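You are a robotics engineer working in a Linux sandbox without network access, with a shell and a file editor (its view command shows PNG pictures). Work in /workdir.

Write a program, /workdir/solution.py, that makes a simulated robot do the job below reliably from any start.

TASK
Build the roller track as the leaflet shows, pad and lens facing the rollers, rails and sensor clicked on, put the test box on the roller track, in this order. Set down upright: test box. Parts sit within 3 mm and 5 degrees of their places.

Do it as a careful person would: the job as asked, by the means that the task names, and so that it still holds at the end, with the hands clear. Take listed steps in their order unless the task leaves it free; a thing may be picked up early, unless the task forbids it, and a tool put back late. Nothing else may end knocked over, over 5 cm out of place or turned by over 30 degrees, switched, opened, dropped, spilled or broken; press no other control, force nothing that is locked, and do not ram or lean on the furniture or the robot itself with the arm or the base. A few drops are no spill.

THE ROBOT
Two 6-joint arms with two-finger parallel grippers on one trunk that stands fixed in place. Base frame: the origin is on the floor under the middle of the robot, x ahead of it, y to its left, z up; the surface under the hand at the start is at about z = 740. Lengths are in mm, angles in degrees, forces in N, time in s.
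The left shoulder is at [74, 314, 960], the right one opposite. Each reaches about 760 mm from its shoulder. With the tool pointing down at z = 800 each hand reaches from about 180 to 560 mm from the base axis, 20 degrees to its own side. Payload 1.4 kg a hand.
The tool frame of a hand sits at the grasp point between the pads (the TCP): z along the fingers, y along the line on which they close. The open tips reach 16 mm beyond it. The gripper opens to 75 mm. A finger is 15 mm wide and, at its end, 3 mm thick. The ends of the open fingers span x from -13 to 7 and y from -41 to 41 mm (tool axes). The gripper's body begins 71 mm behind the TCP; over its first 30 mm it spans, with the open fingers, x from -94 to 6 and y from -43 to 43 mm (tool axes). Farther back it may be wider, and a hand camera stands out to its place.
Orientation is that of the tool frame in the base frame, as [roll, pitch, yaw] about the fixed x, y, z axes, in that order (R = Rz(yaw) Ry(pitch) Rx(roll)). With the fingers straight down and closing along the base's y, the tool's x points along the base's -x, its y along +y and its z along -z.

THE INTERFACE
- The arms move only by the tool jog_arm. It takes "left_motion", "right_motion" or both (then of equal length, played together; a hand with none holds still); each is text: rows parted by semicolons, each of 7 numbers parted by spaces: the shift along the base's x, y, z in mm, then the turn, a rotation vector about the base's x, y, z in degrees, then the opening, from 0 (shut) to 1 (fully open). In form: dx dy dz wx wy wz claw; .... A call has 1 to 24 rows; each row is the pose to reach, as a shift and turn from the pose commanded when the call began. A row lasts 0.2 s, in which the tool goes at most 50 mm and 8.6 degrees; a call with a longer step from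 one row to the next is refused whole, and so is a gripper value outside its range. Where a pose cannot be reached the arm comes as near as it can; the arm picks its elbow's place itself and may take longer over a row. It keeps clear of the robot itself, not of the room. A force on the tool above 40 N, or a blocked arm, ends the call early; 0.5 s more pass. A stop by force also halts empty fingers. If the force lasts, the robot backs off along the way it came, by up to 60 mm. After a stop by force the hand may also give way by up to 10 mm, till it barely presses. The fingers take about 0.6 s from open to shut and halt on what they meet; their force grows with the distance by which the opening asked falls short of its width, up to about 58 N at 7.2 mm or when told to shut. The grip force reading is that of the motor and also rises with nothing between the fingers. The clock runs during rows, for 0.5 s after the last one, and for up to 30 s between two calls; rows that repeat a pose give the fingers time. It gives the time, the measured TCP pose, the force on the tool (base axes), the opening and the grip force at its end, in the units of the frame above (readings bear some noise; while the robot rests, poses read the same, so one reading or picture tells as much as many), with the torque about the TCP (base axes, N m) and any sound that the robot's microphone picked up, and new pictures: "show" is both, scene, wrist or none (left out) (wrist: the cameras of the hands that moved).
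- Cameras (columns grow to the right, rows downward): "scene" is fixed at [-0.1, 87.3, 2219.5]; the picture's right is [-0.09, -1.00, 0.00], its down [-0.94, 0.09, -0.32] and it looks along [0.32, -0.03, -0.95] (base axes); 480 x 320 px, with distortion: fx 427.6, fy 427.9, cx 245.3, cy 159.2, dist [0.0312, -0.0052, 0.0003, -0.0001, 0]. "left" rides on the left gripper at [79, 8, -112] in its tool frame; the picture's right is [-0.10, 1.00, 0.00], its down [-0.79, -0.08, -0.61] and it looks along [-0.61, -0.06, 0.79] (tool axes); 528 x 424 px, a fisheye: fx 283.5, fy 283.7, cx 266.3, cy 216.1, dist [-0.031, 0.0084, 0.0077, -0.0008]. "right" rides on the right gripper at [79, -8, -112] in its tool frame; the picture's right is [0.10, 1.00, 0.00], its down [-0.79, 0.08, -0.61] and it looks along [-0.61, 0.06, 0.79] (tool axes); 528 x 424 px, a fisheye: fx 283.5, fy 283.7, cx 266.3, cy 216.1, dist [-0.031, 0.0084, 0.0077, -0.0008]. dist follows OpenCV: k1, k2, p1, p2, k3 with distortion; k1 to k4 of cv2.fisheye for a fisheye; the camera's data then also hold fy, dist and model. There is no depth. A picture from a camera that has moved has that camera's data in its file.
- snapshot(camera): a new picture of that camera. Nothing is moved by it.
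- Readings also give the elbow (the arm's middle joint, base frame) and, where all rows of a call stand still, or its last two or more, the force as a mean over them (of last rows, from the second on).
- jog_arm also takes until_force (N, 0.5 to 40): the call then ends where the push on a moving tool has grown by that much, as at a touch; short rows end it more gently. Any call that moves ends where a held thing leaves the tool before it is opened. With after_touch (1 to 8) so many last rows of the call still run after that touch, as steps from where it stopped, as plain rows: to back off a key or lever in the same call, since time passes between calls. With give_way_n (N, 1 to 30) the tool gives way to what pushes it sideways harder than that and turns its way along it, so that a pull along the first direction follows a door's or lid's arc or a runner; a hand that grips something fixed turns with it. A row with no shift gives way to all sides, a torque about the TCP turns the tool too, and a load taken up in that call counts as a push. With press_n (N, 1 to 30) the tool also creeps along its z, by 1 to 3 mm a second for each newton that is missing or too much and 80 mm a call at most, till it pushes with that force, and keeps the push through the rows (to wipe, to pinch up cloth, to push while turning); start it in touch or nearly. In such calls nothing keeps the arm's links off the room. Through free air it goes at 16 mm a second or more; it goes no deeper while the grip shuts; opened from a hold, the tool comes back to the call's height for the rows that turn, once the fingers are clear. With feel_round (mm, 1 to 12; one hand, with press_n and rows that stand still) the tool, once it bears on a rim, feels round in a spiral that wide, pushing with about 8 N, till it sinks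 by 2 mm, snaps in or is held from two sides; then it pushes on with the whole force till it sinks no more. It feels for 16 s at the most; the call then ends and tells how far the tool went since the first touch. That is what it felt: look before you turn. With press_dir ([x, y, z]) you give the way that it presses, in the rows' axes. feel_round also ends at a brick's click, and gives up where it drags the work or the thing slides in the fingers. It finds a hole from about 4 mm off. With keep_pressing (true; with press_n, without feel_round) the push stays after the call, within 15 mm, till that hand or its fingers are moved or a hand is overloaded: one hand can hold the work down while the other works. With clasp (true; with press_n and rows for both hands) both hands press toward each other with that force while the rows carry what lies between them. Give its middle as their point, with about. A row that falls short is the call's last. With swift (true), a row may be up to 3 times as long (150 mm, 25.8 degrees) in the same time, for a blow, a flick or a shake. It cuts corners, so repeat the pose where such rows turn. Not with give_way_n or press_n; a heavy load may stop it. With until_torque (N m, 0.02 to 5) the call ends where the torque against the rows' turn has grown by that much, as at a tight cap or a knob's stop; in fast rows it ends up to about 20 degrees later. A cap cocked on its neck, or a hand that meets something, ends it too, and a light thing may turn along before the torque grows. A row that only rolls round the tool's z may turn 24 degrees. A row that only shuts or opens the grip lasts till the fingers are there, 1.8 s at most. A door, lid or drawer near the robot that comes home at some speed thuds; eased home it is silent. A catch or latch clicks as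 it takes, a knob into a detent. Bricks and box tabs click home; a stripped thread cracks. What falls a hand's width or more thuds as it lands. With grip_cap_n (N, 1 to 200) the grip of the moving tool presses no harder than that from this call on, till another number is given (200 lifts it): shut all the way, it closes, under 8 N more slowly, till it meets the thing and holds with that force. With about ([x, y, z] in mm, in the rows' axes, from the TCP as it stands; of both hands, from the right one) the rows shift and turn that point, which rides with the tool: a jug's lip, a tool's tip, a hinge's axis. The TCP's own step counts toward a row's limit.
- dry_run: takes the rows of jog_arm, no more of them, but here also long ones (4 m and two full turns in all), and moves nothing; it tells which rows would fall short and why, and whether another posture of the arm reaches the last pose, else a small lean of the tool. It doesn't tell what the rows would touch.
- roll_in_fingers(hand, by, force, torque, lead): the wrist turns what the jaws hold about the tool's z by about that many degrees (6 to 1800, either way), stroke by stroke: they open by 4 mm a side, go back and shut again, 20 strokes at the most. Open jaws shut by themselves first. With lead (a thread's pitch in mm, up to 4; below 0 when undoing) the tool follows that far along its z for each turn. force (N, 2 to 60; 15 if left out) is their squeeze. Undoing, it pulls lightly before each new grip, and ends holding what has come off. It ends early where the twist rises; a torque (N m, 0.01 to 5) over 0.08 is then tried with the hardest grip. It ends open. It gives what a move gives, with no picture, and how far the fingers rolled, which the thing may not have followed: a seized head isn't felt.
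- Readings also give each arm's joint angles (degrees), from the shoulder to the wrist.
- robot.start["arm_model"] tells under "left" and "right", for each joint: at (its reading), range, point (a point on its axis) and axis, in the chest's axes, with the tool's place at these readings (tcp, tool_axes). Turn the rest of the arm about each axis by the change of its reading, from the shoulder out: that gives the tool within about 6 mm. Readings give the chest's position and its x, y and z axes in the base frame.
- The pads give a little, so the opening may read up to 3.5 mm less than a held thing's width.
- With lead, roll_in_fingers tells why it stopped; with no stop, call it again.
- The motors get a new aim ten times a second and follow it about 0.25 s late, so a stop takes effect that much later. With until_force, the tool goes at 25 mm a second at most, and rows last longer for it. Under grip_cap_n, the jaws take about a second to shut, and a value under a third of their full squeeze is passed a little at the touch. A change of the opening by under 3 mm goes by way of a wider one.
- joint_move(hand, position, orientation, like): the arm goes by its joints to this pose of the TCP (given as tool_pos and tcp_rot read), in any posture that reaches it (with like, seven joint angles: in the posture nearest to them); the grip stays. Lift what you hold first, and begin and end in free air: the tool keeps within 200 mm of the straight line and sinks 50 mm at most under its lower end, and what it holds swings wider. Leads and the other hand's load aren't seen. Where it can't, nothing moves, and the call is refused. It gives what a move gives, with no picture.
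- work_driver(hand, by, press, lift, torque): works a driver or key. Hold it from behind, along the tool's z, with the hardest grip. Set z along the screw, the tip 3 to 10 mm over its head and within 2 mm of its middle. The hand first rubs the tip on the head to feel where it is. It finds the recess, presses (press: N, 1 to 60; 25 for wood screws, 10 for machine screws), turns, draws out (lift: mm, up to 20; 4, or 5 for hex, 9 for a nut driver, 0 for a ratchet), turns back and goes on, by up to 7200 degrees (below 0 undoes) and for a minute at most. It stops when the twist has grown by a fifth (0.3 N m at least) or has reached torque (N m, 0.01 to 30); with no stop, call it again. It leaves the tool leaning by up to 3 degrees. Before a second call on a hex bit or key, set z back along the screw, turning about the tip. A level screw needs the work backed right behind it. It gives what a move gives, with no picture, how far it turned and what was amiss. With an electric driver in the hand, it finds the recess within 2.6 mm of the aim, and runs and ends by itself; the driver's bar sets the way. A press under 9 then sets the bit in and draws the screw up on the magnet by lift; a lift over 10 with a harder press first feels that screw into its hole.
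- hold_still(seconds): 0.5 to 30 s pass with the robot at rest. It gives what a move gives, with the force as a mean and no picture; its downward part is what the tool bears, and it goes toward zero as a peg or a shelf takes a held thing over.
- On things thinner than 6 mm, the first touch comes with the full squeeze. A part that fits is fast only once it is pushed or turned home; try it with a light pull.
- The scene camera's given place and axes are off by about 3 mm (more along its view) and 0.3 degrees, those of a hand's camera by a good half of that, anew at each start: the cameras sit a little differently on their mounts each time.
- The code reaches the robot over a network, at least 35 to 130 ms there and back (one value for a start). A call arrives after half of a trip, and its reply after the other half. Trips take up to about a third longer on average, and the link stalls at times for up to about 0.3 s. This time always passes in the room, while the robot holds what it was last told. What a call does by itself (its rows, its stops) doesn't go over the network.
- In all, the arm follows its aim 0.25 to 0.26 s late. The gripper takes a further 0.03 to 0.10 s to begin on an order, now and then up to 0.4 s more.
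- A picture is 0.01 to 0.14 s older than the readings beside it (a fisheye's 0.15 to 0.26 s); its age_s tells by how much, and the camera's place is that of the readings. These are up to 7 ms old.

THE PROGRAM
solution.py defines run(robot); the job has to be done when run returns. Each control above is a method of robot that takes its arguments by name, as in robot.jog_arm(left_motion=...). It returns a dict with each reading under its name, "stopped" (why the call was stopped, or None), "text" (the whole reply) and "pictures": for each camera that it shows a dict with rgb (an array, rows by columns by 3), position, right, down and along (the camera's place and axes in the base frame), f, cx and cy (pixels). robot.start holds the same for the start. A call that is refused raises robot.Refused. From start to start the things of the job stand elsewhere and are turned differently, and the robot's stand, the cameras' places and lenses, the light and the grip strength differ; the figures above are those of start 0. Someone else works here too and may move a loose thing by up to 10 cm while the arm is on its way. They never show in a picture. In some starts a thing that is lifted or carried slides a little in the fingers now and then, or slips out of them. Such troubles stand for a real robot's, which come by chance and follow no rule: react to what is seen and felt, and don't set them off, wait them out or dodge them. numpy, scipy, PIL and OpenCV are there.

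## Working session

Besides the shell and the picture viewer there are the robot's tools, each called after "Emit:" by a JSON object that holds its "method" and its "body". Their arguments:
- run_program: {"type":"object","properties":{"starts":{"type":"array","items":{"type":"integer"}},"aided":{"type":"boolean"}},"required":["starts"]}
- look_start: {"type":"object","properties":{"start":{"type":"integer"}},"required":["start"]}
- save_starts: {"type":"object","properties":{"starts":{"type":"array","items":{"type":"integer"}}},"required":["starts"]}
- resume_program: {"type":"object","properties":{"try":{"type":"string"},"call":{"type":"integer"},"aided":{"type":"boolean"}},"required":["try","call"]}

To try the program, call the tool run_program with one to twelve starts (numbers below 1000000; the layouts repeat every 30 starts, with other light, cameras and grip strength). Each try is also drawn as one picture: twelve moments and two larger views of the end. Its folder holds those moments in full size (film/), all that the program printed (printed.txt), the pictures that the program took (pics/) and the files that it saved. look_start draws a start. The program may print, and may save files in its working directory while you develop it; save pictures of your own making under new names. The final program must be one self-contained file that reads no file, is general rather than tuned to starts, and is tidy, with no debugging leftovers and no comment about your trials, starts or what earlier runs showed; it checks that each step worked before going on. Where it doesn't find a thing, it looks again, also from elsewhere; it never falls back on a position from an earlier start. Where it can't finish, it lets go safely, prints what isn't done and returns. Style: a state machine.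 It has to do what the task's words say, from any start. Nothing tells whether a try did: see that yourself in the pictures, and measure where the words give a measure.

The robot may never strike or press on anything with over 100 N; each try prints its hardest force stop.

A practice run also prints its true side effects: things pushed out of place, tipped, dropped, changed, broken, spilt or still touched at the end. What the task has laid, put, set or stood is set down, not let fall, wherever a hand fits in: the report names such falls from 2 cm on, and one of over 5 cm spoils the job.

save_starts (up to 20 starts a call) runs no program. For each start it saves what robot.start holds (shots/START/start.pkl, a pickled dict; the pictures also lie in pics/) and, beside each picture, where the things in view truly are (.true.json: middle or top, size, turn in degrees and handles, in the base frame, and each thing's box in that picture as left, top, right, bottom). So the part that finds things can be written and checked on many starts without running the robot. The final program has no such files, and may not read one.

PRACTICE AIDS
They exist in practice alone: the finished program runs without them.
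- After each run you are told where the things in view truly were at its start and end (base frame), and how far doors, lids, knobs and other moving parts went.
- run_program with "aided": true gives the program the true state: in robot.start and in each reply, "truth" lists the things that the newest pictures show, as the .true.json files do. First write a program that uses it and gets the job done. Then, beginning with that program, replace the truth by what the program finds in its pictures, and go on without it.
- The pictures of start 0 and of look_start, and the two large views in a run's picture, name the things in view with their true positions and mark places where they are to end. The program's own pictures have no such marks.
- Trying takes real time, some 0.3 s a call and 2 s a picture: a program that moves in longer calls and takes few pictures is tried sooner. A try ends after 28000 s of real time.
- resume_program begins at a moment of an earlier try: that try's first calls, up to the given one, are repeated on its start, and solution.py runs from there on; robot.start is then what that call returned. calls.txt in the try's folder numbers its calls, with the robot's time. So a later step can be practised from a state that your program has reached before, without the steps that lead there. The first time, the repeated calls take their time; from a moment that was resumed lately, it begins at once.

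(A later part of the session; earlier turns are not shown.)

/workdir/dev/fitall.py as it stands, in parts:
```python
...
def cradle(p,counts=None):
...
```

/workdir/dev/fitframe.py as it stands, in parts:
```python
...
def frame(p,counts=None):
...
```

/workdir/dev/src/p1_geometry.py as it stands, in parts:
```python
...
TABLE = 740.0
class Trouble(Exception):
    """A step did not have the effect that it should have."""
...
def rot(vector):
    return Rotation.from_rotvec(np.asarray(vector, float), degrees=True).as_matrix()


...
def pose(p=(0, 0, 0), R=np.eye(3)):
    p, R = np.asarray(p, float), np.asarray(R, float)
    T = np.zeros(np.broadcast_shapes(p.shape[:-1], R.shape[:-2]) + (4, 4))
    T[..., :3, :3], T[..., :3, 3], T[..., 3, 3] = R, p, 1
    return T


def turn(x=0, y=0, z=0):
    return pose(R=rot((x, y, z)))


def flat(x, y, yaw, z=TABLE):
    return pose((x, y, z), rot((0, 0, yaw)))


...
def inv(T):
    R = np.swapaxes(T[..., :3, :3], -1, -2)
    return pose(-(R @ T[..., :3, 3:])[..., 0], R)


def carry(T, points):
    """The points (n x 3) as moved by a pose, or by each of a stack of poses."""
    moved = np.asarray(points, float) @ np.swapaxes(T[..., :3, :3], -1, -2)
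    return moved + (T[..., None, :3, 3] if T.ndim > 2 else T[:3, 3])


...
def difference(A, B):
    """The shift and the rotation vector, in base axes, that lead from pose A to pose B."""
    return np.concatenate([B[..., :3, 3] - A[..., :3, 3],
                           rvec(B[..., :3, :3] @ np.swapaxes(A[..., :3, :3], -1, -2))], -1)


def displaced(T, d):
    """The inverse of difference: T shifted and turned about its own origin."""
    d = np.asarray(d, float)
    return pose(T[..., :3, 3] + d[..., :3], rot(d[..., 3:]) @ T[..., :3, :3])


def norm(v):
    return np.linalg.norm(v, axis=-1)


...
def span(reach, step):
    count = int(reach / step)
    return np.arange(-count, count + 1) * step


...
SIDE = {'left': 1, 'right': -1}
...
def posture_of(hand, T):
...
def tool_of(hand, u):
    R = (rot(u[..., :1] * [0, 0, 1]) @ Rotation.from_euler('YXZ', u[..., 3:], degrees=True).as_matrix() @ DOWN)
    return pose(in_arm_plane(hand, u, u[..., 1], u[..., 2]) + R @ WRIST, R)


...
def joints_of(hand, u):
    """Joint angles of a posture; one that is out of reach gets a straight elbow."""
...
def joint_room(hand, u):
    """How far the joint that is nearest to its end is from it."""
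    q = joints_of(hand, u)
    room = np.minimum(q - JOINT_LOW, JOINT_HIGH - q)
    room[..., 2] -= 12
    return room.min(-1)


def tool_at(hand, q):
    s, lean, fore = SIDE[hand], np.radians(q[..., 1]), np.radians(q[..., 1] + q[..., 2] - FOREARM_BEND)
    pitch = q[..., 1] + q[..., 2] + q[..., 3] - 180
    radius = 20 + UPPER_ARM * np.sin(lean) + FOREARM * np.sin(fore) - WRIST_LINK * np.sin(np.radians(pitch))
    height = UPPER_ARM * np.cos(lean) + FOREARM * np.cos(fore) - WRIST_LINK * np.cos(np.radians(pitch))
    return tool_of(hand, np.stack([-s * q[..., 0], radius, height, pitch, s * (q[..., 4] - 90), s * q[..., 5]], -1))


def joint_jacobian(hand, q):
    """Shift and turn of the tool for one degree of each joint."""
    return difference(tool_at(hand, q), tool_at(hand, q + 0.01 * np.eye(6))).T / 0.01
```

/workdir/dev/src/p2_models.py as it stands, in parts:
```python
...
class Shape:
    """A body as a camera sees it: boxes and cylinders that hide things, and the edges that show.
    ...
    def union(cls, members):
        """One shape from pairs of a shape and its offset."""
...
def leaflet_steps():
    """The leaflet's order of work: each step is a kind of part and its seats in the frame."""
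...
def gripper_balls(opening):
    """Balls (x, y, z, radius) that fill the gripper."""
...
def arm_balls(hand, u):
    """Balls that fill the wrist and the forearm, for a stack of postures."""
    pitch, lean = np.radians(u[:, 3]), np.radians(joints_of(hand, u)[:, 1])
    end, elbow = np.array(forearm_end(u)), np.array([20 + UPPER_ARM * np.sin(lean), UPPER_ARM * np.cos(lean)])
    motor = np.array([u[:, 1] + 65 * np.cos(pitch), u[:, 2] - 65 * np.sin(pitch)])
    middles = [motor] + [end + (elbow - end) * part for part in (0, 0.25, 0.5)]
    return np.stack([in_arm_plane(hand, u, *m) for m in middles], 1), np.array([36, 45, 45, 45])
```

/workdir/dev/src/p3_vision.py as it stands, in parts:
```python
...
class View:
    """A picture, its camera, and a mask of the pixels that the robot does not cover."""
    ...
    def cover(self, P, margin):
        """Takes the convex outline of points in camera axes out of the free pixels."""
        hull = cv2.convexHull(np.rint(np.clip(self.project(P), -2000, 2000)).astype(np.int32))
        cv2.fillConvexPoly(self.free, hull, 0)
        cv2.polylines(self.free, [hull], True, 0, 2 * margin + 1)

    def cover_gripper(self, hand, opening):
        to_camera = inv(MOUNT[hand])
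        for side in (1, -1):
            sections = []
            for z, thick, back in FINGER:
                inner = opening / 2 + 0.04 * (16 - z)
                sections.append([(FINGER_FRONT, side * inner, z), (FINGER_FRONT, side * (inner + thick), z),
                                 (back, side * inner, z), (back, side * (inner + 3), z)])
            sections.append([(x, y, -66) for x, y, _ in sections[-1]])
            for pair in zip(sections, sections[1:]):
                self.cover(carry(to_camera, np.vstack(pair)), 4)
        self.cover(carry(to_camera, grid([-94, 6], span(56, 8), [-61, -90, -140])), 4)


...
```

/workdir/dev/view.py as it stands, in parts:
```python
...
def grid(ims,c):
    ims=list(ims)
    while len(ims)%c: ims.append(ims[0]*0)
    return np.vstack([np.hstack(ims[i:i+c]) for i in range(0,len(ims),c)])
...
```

View /tmp/a.png

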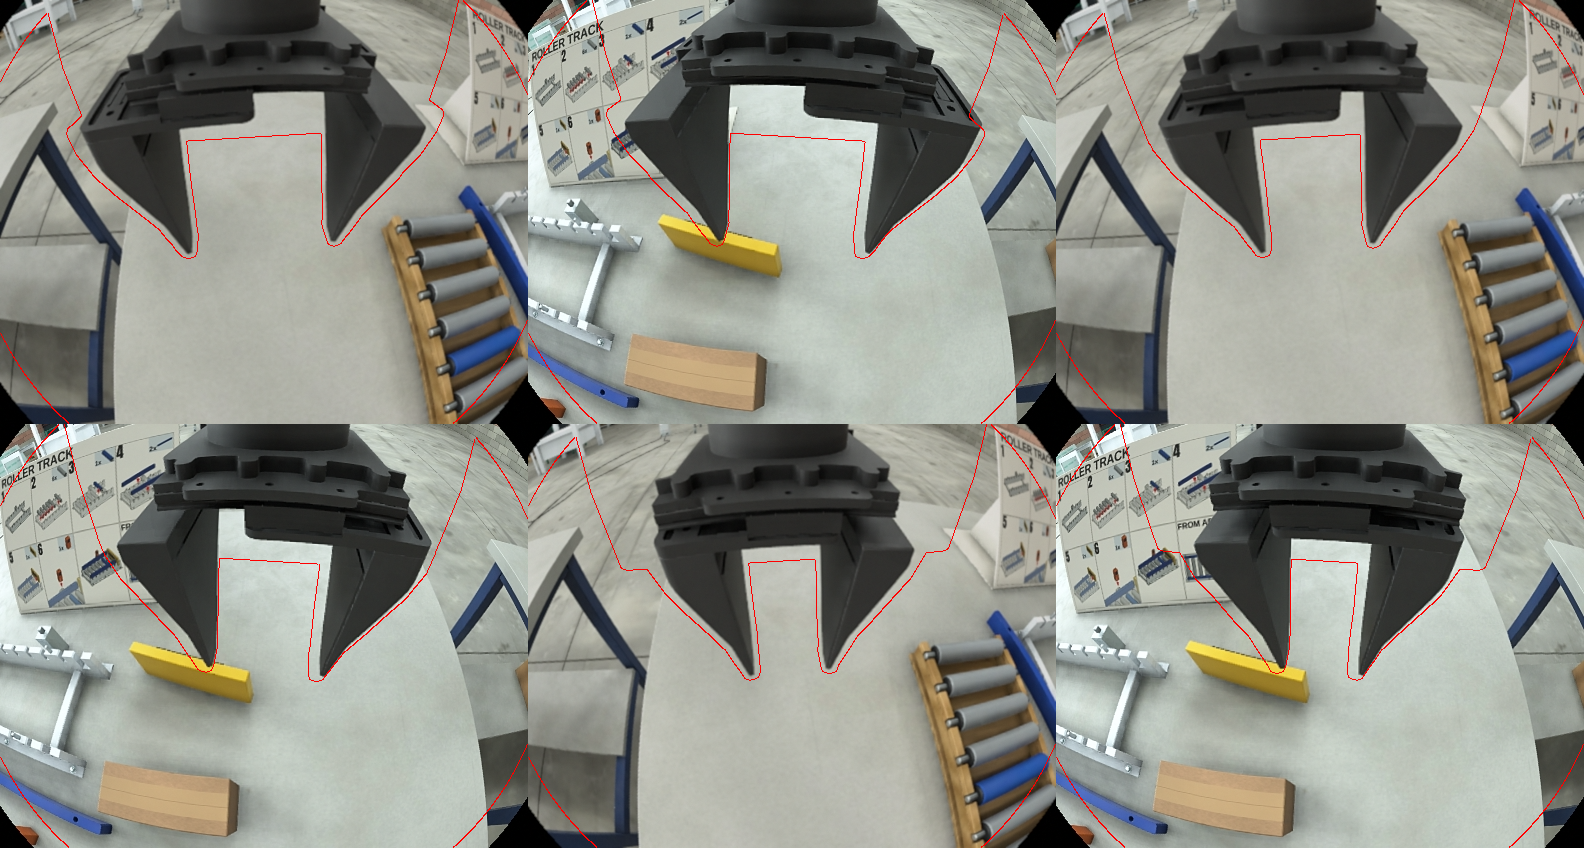

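```bash
cd /workdir/dev; python3 - <<'E'
s=open('src/p3_vision.py').read()
s=s.replace("""        self.cover(carry(to_camera, grid([-94, 6], span(56, 8), [-61, -90, -140])), 4)
""","""        for y in span(42, 14):
            self.cover(carry(to_camera, grid([-94, 6], [y - 7, y + 7], [-62, -90, -140])), 4)
""").replace("""    def cover_gripper(self, hand, opening):
        to_camera = inv(MOUNT[hand])
""","""    def cover_gripper(self, mount, opening):
        to_camera = inv(mount)
""")
open('src/p3_vision.py','w').write(s)
E
cat > src/p4_arm.py <<'E'


# ---------------------------------------------------------------------------------------------
# The arms
# ---------------------------------------------------------------------------------------------

JOINT_STIFFNESS = np.array([80, 80, 80, 10, 10, 10]) * 1000 * (np.pi / 180) ** 2   # N mm per degree, per degree
USUAL_SAG = np.array([0, 0.5, 1.0, 1.0, 0, 0])


class Sightings:
    """Learns from camera fixes how the true tool pose differs from its reading (a Gaussian process)."""

    def __init__(self, hand):
        self.hand, self.places, self.errors, self.weights = hand, [], [], []

    def place(self, T):
        q = joints_of(self.hand, posture_of(self.hand, T))
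        map_error = np.eye(6)
        map_error[:3, 3:] = np.cross(np.eye(3), T[:3, 3] - (450, 0, TABLE)).T * np.pi / 180
        return q, joint_jacobian(self.hand, q), map_error * [6, 6, 2, 0.1, 0.1, 0.5]

    @staticmethod
    def covariance(a, b):
        apart = ((a[0] - b[0]) ** 2).sum() / 2
        return (a[1] @ b[1].T * (1.0 + 0.25 * np.exp(-apart / 45 ** 2)) + a[2] @ b[2].T
                + np.diag([0.5] * 3 + [0.02] * 3) * np.exp(-apart / 12 ** 2))

    def error(self, read):
        here = self.place(read)
        return here[1] @ USUAL_SAG + sum(self.covariance(here, p) @ w for p, w in zip(self.places, self.weights))

    def add(self, read, true):
        """The newest fix holds exactly; it replaces those that were made close by."""
        here = self.place(read)
        kept = [i for i, p in enumerate(self.places) if norm(p[0] - here[0]) > 12][-20:]
        self.places = [self.places[i] for i in kept] + [here]
        self.errors = [self.errors[i] for i in kept] + [difference(read, true) - here[1] @ USUAL_SAG]
        K = np.block([[self.covariance(a, b) for b in self.places] for a in self.places])
        noise = np.r_[([2.0] * 3 + [0.1] * 3) * len(kept), [1e-6] * 6]
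        self.weights = np.linalg.solve(K + np.diag(noise), np.concatenate(self.errors)).reshape(-1, 6)


def eased(count):
    """Fractions of a way that start and end gently."""
    speed = np.minimum(np.minimum(np.arange(count), np.arange(count)[::-1]) + 0.6, 2)
    return np.cumsum(speed) / speed.sum()


class Arm:
    """read is the pose that the motors report, aim the one last commanded, true() the best guess."""

    def __init__(self, robot, hand):
        self.robot, self.hand, self.mount = robot, hand, MOUNT[hand]
        self.sightings = Sightings(hand)
        self.note(robot.start)
        self.aim, self.claw, self.parked = self.read, min(self.opening / FULL_OPENING, 1), False

    def note(self, reply):
        angles = reply[f'{self.hand}_tcp_rot']
        self.read = pose(reply[f'{self.hand}_tool_pos'], Rotation.from_euler('xyz', angles, degrees=True).as_matrix())
        self.opening = reply[f'{self.hand}_grip_width']

    def true(self):
        return displaced(self.read, self.sightings.error(self.read))

    def reading_for(self, T):
        read = T
        for _ in range(3):
            read = displaced(T, -self.sightings.error(read))
        return read

    def rows(self, aims):
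        return '; '.join(' '.join(f'{value:.3f}' for value in (*row, self.claw)) for row in difference(self.aim, aims))

    def play(self, aims, **options):
        """Commands the poses one after the other; gives the text of the last reply."""
        for first in range(0, len(aims), 24):
            part = aims[first:first + 24]
            reply = self.robot.jog_arm(**{f'{self.hand}_motion': self.rows(part)}, **options)
            self.note(reply)
            self.aim, self.parked = part[-1], False
            if reply['stopped'] or 'short by' in reply['text']:
                self.aim = self.read
                raise Trouble(f'the {self.hand} arm stopped: {reply["stopped"] or "out of reach"}')
        return reply['text']

    def aim_at(self, aim, step=25.0):
        way = difference(self.aim, aim)
        count = int(max(norm(way[:3]) / step, norm(way[3:]) / 5) + 0.7) + 1
        return self.play(displaced(self.aim, eased(count)[:, None] * way))

    def move(self, T, step=25.0):
        """A straight move to a true pose. The command keeps its lead over the reading."""
        return self.aim_at(displaced(self.aim, difference(self.read, self.reading_for(T))), step)

    def follow(self, way, pace=1.0):
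        """Plays way(fractions), a path of readings, in as few rows as the pace allows."""
        for count in range(2, 200):
            aims = np.concatenate([self.aim[None], way(eased(count))])
            steps = difference(aims[:-1], aims[1:])
            if norm(steps[:, :3]).max() < 48 * pace and norm(steps[:, 3:]).max() < 8.4 * pace:
                break
        self.play(aims[1:])
        self.aim = displaced(self.aim, 0.3 * difference(self.aim, self.read))

    def loaded(self, aim, force):
        """The aim at which the soft joints add a push straight down."""
        q = joints_of(self.hand, posture_of(self.hand, aim))
        return displaced(aim, difference(tool_at(self.hand, q), tool_at(
            self.hand, q - force * joint_jacobian(self.hand, q)[2] / JOINT_STIFFNESS)))

    def set_opening(self, opening, **options):
        self.claw = float(np.clip(opening / FULL_OPENING, 0, 1))
        return self.play(self.aim[None], **options)

    def allowed(self, way):
        """Whether the controller would let the arm through these readings."""
        reply = self.robot.dry_run(**{f'{self.hand}_motion': self.rows(way)})
        return 'short' not in reply['text']

    def look(self):
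        self.note(self.robot.jog_arm(**{f'{self.hand}_motion': self.rows(self.aim[None])})) if False else None
        view = View(self.robot.snapshot(camera=self.hand)['pictures'][self.hand])
        view.cover_gripper(self.mount, self.opening)
        view.T = self.true() @ self.mount
        return view

    def anchor(self, view, T):
        """Takes T as the true pose of the camera in this view."""
        view.T = T
        self.sightings.add(self.read, T @ inv(self.mount))
E
sed -i '/if False else None/d' src/p4_arm.py
cat > src/p5_planner.py <<'E'


# ---------------------------------------------------------------------------------------------
# The map and the planner
# ---------------------------------------------------------------------------------------------

TABLE_SOLIDS = [((400, 0, TABLE - 200), (900, 1200, 200), 0)]
ROBOT_SOLIDS = [((-60, 0, 640), (200, 450, 200), 0), ((-20, 0, 1000), (130, 150, 300), 0)]
LEAFLET_SOLIDS = [((0, 160, -40), (212, 162, 41), 0)]
LOOK_HEIGHT = 75.0


class Thing:
    """A part at pose T. seat is its pose in the frame once it is built in."""

    def __init__(self, kind, T):
        self.kind, self.T, self.seat = kind, T, None
        self.misses = 0


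class Obstacles:
    """Rounded boxes, each with the distance that one would like to keep from it."""

    def __init__(self, members):
        solids = [(T @ pose(middle), half, radius, wish) for T, group, wish in members for middle, half, radius in group]
        back, self.half, self.radius, self.wish = (np.array(column) for column in zip(*solids))
        self.back = inv(back)

    def distances(self, points, radii, only=slice(None)):
        """For points (... x n x 3) with radii: the least distance from each solid."""
        back = self.back[only]
        local = (points @ back[:, :3, :3].reshape(-1, 3).T).reshape(points.shape[:-1] + (-1, 3)) + back[:, :3, 3]
        out = np.abs(local) - self.half[only]
        gap = np.sqrt((np.maximum(out, 0) ** 2).sum(-1)) + np.minimum(out.max(-1), 0)
        return (gap - np.reshape(radii, (-1, 1))).min(-2) - self.radius[only]

    def cost(self, points, radii):
        """For each set of balls: infinite if they touch, else rising as they come closer than wished."""
        flock = points.reshape(-1, 3)
        middle = (flock.min(0) + flock.max(0)) / 2
        near = self.distances(middle[None], norm(flock - middle).max() + 60) < 0
        gaps = self.distances(points, radii, near)
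        lack = np.maximum(1 - gaps / self.wish[near], 0)
        return np.where(gaps.min(-1) < 0.8, np.inf, 40 * (lack ** 2).sum(-1))


def part_balls(kind):
    """Balls that roughly fill a part."""
    radius = min(kind.half.min(), 14)
    middles = grid(*(np.linspace(radius - h, h - radius, int((h - radius) / 10 + 0.99) + 1) for h in kind.half))
    return np.c_[middles, np.full(len(middles), radius + 2)]


def robot_balls(hand, tools, balls):
    """The balls that ride on the tool and those of the arm, for a stack of tool poses."""
    middles, radii = arm_balls(hand, posture_of(hand, tools))
    return np.concatenate([carry(tools, balls[:, :3]), middles], 1), np.r_[balls[:, 3], radii]


class Site:
    """Where everything stands."""

    def __init__(self, frame, cradle, leaflet, things):
        self.frame, self.cradle, self.leaflet, self.things = frame, cradle, leaflet, things

    def obstacles(self, without=None):
        members = [(np.eye(4), TABLE_SOLIDS, 3), (np.eye(4), ROBOT_SOLIDS, 30), (self.leaflet, LEAFLET_SOLIDS, 35),
                   (self.frame, FRAME_SOLIDS, 6), (self.cradle, CRADLE_SOLIDS, 5)]
        members += [(thing.T, thing.kind.solids, 5 if thing.kind.round or thing.seat is not None else 18)
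                    for thing in self.things if thing is not without]
        return Obstacles(members)

    def slots(self, holder):
        height = AXLE_HEIGHT if holder is self.frame else CRADLE_AXLE_HEIGHT
        return [holder @ pose((x, 0, height)) for x in SLOT_X]

    def taken(self, T):
        return any(norm(thing.T[:3, 3] - T[:3, 3]) < 12 for thing in self.things)

    def rests_in(self, holder, thing):
        return thing.kind.round and any(norm(thing.T[:3, 3] - T[:3, 3]) < 8 for T in self.slots(holder))

    def model(self, holder, without=None):
        """The shape of the frame or the cradle with what is in it, and the things that it includes."""
        inside = [thing for thing in self.things if thing is not without
                  and (self.rests_in(holder, thing) or holder is self.frame and thing.seat is not None)]
        members = [(thing.kind.shape, carry(inv(holder), thing.T[:3, 3])) for thing in inside]
        return Shape.union([(FRAME if holder is self.frame else CRADLE, np.zeros(3))] + members), inside

    def in_the_way(self, thing):
        """Whether a loose part stands between the frame's plates."""
        x, y, _ = carry(inv(self.frame), thing.T[:3, 3])
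        return thing.seat is None and not self.rests_in(self.frame, thing) and -160 < x < 190 and abs(y) < 66

    def open_step(self):
        """The first step that is not done: its kind of part and its empty seats."""
        for kind, seats in leaflet_steps():
            empty = [seat for seat in seats if not any(t.seat is not None and np.allclose(t.seat, seat) for t in self.things)]
            if empty:
                return kind, empty
        return None, []

    def table_spots(self, thing):
        """Upright poses on the table at which the part has plenty of room."""
        balls, obstacles = part_balls(thing.kind), self.obstacles(without=thing)
        spots = []
        for yaw in range(0, 360 // len(thing.kind.turns), 30):
            T = np.array([flat(x, y, yaw, TABLE + thing.kind.half[2]) for x, y in grid(range(230, 560, 40), span(440, 40))])
            room = obstacles.distances(carry(T, balls[:, :3]), balls[:, 3], slice(1, None)).min(1)
            x, y, _ = carry(inv(self.frame), T[:, :3, 3]).T
            good = (room > 22) & ((np.abs(x) > 190) | (np.abs(y) > 90))
            spots += [(spot, max(0, 60 - r) / 5) for spot, r in zip(T[good], room[good])]
        return spots


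def grasps_of(kind):
    """Tool poses in the part's axes, with the width between the fingers and a cost for each."""
    tools, widths, costs = [], [], []
    for axis, point, width, cost in kind.grips:
        closing = np.eye(3)[axis]
        for y in (closing, -closing):
            for lean in span(60, 7.5):
                z = rot(lean * closing) @ (0, 0, -1)
                tools.append(pose(point, np.c_[np.cross(y, z), y, z]))
                widths.append(width)
                costs.append(cost - 0.04 * tools[-1][:3, 0] @ (point[0], point[1], 0))
    tools, widths, costs = np.array(tools), np.array(widths), np.array(costs)
    itself = Obstacles([(np.eye(4), kind.solids, 1)])
    for i, (G, width) in enumerate(zip(tools, widths)):
        balls = gripper_balls(width + 2 * kind.gap)
        balls = balls[balls[:, 2] < -45]
        costs[i] += 0.5 * max(0, 14 - itself.distances(carry(G, balls[:, :3]), balls[:, 3]).min()) ** 2
    keep = costs < 50
    return tools[keep], widths[keep], costs[keep]


GRASPS = {kind: grasps_of(kind) for kind in (ROLLER, BRAKE, RAIL, STOP, SENSOR, BOX)}


class Stance:
    """All the ways in which one hand can hold a part at one pose, with their costs.

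    Reach is reckoned for all at once; the room for the gripper only when a grasp is asked about.
    """

    def __init__(self, hand, kind, T, obstacles):
        self.hand, self.kind, self.obstacles = hand, kind, obstacles
        rolls = [turn(y=angle) for angle in (span(40, 8) if kind.round else [0])]
        self.parts = T @ np.array([a @ b for a in kind.turns for b in rolls])
        self.tools = self.parts[:, None] @ GRASPS[kind][0]
        u = posture_of(hand, self.tools)
        room = np.minimum(joint_room(hand, u), joint_room(hand, u + [0, 0, LOOK_HEIGHT, 0, 0, 0]) + 4)
        lean = np.degrees(np.arccos(np.clip(-self.tools[..., 2, 2], -1, 1)))
        self.cost = np.where(room < 4, np.inf, np.maximum(25 - room, 0) ** 2 / 40 + (lean / 13) ** 2)
        self.checked = np.zeros(self.cost.shape, bool)

    def firm(self, g):
        """Whether the cheapest way with grasp g was checked for room; if not, it is now."""
        t = self.cost[:, g].argmin()
        if self.checked[t, g]:
            return True
        balls = gripper_balls(min(GRASPS[self.kind][1][g] + 2 * self.kind.gap, FULL_OPENING))
        self.cost[t, g] += self.obstacles.cost(*robot_balls(self.hand, self.tools[t, g][None], balls))[0]
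        self.checked[t, g] = True
        return False


class Move:
    """One pick and place. It ends in a seat, or at a place from which the next move goes on."""

    def __init__(self, thing, start, end, seat):
        self.thing, self.hand, self.start, self.end, self.seat = thing, start.hand, start, end, seat

    def totals(self):
        return self.start.cost.min(0) + self.end.cost.min(0) + GRASPS[self.thing.kind][2]

    def bound(self):
        return self.totals().min()

    def settle(self, limit=np.inf):
        """Chooses the grasp and gives its cost, or infinity if that is not below the limit."""
        while True:
            totals = self.totals()
            self.g = totals.argmin()
            if totals[self.g] >= limit:
                return np.inf
            if self.start.firm(self.g) and self.end.firm(self.g):
                break
        kind = self.thing.kind
        self.grasp, self.width = GRASPS[kind][0][self.g], GRASPS[kind][1][self.g]
        self.opening = min(self.width + 2 * kind.gap, FULL_OPENING)
        self.pick = self.start.parts[self.start.cost[:, self.g].argmin()]
        self.place = self.end.parts[self.end.cost[:, self.g].argmin()]
        return totals[self.g]


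def cheapest(chains, limit=np.inf):
    """Of chains (extra cost, moves) the first move of the cheapest, and the chain's cost."""
    best = None
    bounds = [extra + sum(move.bound() for move in moves) for extra, moves in chains]
    for i in np.argsort(bounds):
        if bounds[i] >= limit:
            break
        total, moves = chains[i]
        for k, move in enumerate(moves):
            total += move.settle(limit - total - sum(later.bound() for later in moves[k + 1:]))
            if total >= limit:
                break
        else:
            best, limit = moves[0], total
    return best, limit


REGRASP_COST = 30.0


def plan_move(site, things, seat, aside=False):
    """The next move that brings one of the things to the seat; with aside, only to a free spot."""
    direct, stances = [], {}
    for thing in things:
        obstacles = site.obstacles(without=thing)
        stances[thing] = [[Stance(hand, thing.kind, T, obstacles) for hand in SIDE] for T in (thing.T, site.frame @ seat)]
        direct += [(8.0 * thing.misses, [Move(thing, start, end, seat)]) for start, end in zip(*stances[thing])]
    best, limit = (None, np.inf) if aside else cheapest(direct)
    if limit < REGRASP_COST:
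        return best, limit
    thing = min(things, key=lambda t: min(start.cost.min() for start in stances[t][0]) + 8.0 * t.misses)
    starts, ends = stances[thing]
    if thing.kind.round:
        spots = [(T, 0) for holder in (site.frame, site.cradle) for T in site.slots(holder) if not site.taken(T)]
    else:
        spots = site.table_spots(thing)
    chains = []
    for T, crowding in spots:
        there = [Stance(hand, thing.kind, T, starts[0].obstacles) for hand in SIDE]
        crowding += REGRASP_COST + (norm(T[:3, 3] - thing.T[:3, 3]) + norm(T[:2, 3] - site.frame[:2, 3])) / 200
        chains += [(crowding, [Move(thing, starts[i], there[i], None), Move(thing, there[j], ends[j], seat)])
                   for i in (0, 1) for j in (0, 1)]
    detour, cost = cheapest(chains, limit)
    return (detour, cost) if detour else (best, limit)


def route(hand, start, end, balls, obstacles):
    """A path between two tool poses, as a function of the fraction: arched as much as it takes to stay clear."""
    u0, u1 = posture_of(hand, start), posture_of(hand, end)

    def postures(s, arch):
        return u0 + s[:, None] * (u1 - u0) + np.sin(np.pi * s[:, None]).clip(0) ** 0.8 * [0, *arch, 0, 0, 0]

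    def rating(arch):
        u = postures(np.linspace(0, 1, 25), arch)
        room = obstacles.distances(*robot_balls(hand, tool_of(hand, u), balls))
        wished = np.minimum(np.maximum(obstacles.wish + 10, 22), np.minimum(room[0], room[-1]) - 2)
        return min((room - wished).min(), joint_room(hand, u[1:-1]).min() - 1, 0)

    ratings = {}
    for arch in sorted(map(tuple, grid([0, -50, 40, -110], [0, 25, 55, 100, 160])), key=norm):
        ratings[arch] = rating(arch)
        if ratings[arch] == 0:
            break
    arch = max(ratings, key=ratings.get)
    return lambda s: tool_of(hand, postures(s, arch))
E
cat > truthsite.py <<'E'
LEAF=__import__('pickle').load(open('/workdir/dev/leaf.pkl','rb'))
KINDS={k.name:k for k in GRASPS}
def leaflet_pose(x,y,yaw):
    # card axes: x across, y up the slant, z toward the reader
    return flat(x,y,yaw)@pose((0,-96,0))@turn(x=55)
def site_from_truth(truth,layout):
    things=[];cr=None
    for o in truth:
        n=o['name']
        if n=='roller track': fr=flat(*o['top'][:2],o['yaw'])
        elif n in KINDS:
            k=KINDS[n];T=flat(*o['centre'][:2],o['yaw']+(90 if k.round else 0),o['centre'][2])
            if k is STOP: T=T@pose((2,0,0))
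            things.append(Thing(k,T))
        elif n=='roller cradle': cr=flat(*o['centre'][:2],o['yaw']+90)
    if cr is None:
        r=[t for t in things if t.kind.round];b=[t for t in r if t.kind is BRAKE][0]
        cr=b.T@pose((42*np.sign(b.T[0,0]),0,-26))
    things=[t for t in things if not t.kind.round]
    things+=[Thing(BRAKE if i==2 else ROLLER,cr@pose((x*np.sign(cr[0,0]),0,26))) for i,x in enumerate(SLOT_X)]
    return Site(fr,cr,leaflet_pose(*LEAF[layout]),things)
E
cat > load.py <<'E'
import os; os.environ['OMP_NUM_THREADS']='1';os.environ['OPENBLAS_NUM_THREADS']='1'
import sys,pickle,json,glob,time; sys.path.insert(0,'/workdir/dev')
import view as vw
for _f in sorted(glob.glob('/workdir/dev/src/p*.py'))+['/workdir/dev/truthsite.py']: exec(compile(open(_f).read(),_f,'exec'))
np.set_printoptions(precision=2,suppress=True,linewidth=200)
def truth_of(s): return json.load(open(f'/workdir/shots/{s%30}/pics/000_scene.true.json'))['things']
E
cat > tplan.py <<'E'
from load import *
for s in map(int,sys.argv[1:]) if sys.argv[1:] else range(30):
    site=site_from_truth(truth_of(s),s); out=[];t0=time.time()
    for n in range(30):
        kind,seats=site.open_step()
        if kind is None: break
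        way=[t for t in site.things if site.in_the_way(t)]
        if way: m,c=plan_move(site,way[:1],[x for k,x in leaflet_steps() if k is way[0].kind][0][0],True)
        else:
            seat=max(seats,key=lambda x:norm((site.frame@x)[:2,3]-site.cradle[:2,3])) if kind.round else seats[0]
            m,c=plan_move(site,[t for t in site.things if t.kind is kind and t.seat is None],seat)
        if m is None:
            out.append('FAIL:'+kind.name); t=[t for t in site.things if t.kind is kind and t.seat is None][0]; t.seat=seat;t.T=site.frame@seat; continue
        le=lambda T:round(np.degrees(np.arccos(min(1,-(T@m.grasp)[2,2]))))
        if c>14 or not m.thing.kind.round: out.append('%s%s%s%d(%d/%d)'%(m.thing.kind.name.split()[-1][:3] if m.thing.kind is not BRAKE else 'brk',m.hand[0].upper(),'' if m.seat is not None else '>',c,le(m.pick),le(m.place)))
        m.thing.seat=m.seat; m.thing.T=site.frame@m.seat if m.seat is not None else m.place
        if m.thing.kind.round: m.thing.T=flat(*m.thing.T[:2,3],np.degrees(np.arctan2(-m.thing.T[0,1],m.thing.T[1,1])),m.thing.T[2,3])
    print(s,n,'%.0fs'%(time.time()-t0),' '.join(out),flush=True)
E
python3 tplan.py
```

```text
0 13 7s rolL29(16/8) FAIL:track roller raiL36(45/45) raiL0(8/8) stoR2(15/15) senR>57(8/8) senR25(45/45) boxR31(45/45)
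1 12 1s brkL14(23/24) raiR7(23/23) raiR8(8/8) stoR7(23/23) senR8(23/23) boxR3(15/15)
2 12 8s rolL26(31/30) FAIL:guide rail raiL0(8/8) FAIL:end stop FAIL:photo sensor boxL43(53/53)
3 12 1s raiR1(8/8) raiL4(0/0) stoR2(8/8) senR19(0/0) boxR2(8/8)
4 14 3s senR>35(0/0) raiR4(8/8) raiR8(15/15) stoR>35(8/8) stoR0(0/0) senR2(15/15) boxR0(8/8)
5 13 2s brkR20(31/30) raiR4(15/15) raiR-1(0/0) stoR>35(0/0) stoR1(0/0) senR16(38/38) boxR2(8/8)
6 13 3s stoR>37(0/0) brkL31(38/38) raiR4(15/15) raiR-1(0/0) stoR3(7/8) senR18(30/30) boxR2(8/8)
7 15 7s senL>58(8/7) rolL24(38/38) rolL47(47/45) raiL16(23/23) raiL-1(0/0) stoR>39(15/15) stoR4(15/15) senL22(37/38) boxR>37(0/0) boxL4(8/8)
8 12 1s brkL14(23/24) raiR7(23/23) raiR-1(0/0) stoR0(0/0) senR7(23/23) boxR3(15/15)
9 12 1s raiL1(15/15) raiL48(15/15) stoR3(0/0) senR23(23/23) boxR2(15/15)
10 13 5s rolL17(8/8) FAIL:track roller raiL19(23/23) raiL-1(0/0) stoR4(15/15) FAIL:photo sensor boxR>38(0/0) boxL4(8/8)
11 14 5s stoL>48(23/23) rolL17(8/16) raiL48(53/53) raiL0(8/8) stoR2(8/8) senR>51(8/8) senR19(38/38) boxR17(38/38)
12 12 1s raiR2(7/8) raiR-1(0/0) stoR0(0/0) senR29(45/45) boxR1(8/8)
13 13 4s rolL14(8/16) brkL31(38/38) raiR30(30/30) raiR0(8/8) stoR24(38/38) senR>64(23/23) senR16(38/38) boxR11(30/30)
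14 13 4s rolL27(16/8) FAIL:track roller raiL10(30/30) raiL0(0/0) stoR2(15/15) senR>54(23/23) senR10(30/30) boxR6(23/23)
15 14 5s stoL>41(8/8) rolL29(16/8) raiL30(30/30) raiL0(8/8) stoR1(8/8) senR>56(15/15) senR19(38/38) boxR17(38/38)
16 13 6s rolL29(16/8) raiL48(53/53) raiL0(8/8) stoR>35(0/0) stoR3(8/8) FAIL:photo sensor boxR17(37/38)
17 14 4s senR>55(8/8) rolL>56(38/38) brkL27(45/45) raiR31(30/30) raiR0(8/8) stoR0(8/8) senR16(38/38) boxR11(30/30)
18 13 2s senR>43(0/0) brkL14(23/24) raiR7(23/23) raiR-1(0/0) stoR5(8/8) senR7(23/23) boxR6(23/23)
19 12 2s rolL31(16/16) raiL47(53/53) raiL0(8/8) stoR1(8/8) senR20(38/38) boxR23(38/38)
20 13 4s raiL5(23/23) raiL0(0/0) stoR>33(0/0) stoR0(8/8) senR43(30/30) boxR11(30/30)
21 14 4s senL>57(8/8) raiL18(23/23) raiL-1(0/0) stoR4(15/15) senL23(38/38) boxR>43(23/23) boxL4(8/8)
22 13 3s raiR2(8/8) raiR-1(0/0) stoR0(0/0) senR>49(23/23) senR4(15/15) boxR1(8/8)
23 14 4s brkL14(22/24) raiR7(23/23) FAIL:guide rail stoR>34(8/8) stoR1(0/0) senR>39(0/0) senR7(23/23) boxR3(15/15)
24 12 3s raiR2(8/8) raiR9(15/15) stoR0(0/0) senR30(0/0) boxR0(8/8)
25 13 4s senR>74(30/30) rolL29(16/16) FAIL:track roller raiL25(30/30) raiL0(8/8) stoR2(15/15) senR25(45/45) boxR25(45/45)
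26 13 2s senR>49(8/8) brkL14(23/24) raiR7(23/23) raiR-1(0/0) stoR0(0/0) senR7(23/23) boxR7(15/15)
27 13 3s brkL14(23/24) raiR7(23/23) raiR-1(0/0) stoR0(0/0) senR>44(0/0) senR7(23/23) boxR3(15/15)
28 14 3s senL>51(7/8) raiL5(23/23) raiR0(8/8) stoR>32(0/0) stoR0(8/8) senR16(38/38) boxR11(30/30)
29 13 4s raiL0(8/8) FAIL:guide rail stoR0(8/8) senR>85(15/15) senL7(23/23) boxR13(30/30)/workdir/dev/src/p5_planner.py:206: RuntimeWarning: invalid value encountered in scalar subtract
  total += move.settle(limit - total - sum(later.bound() for later in moves[k + 1:]))
```

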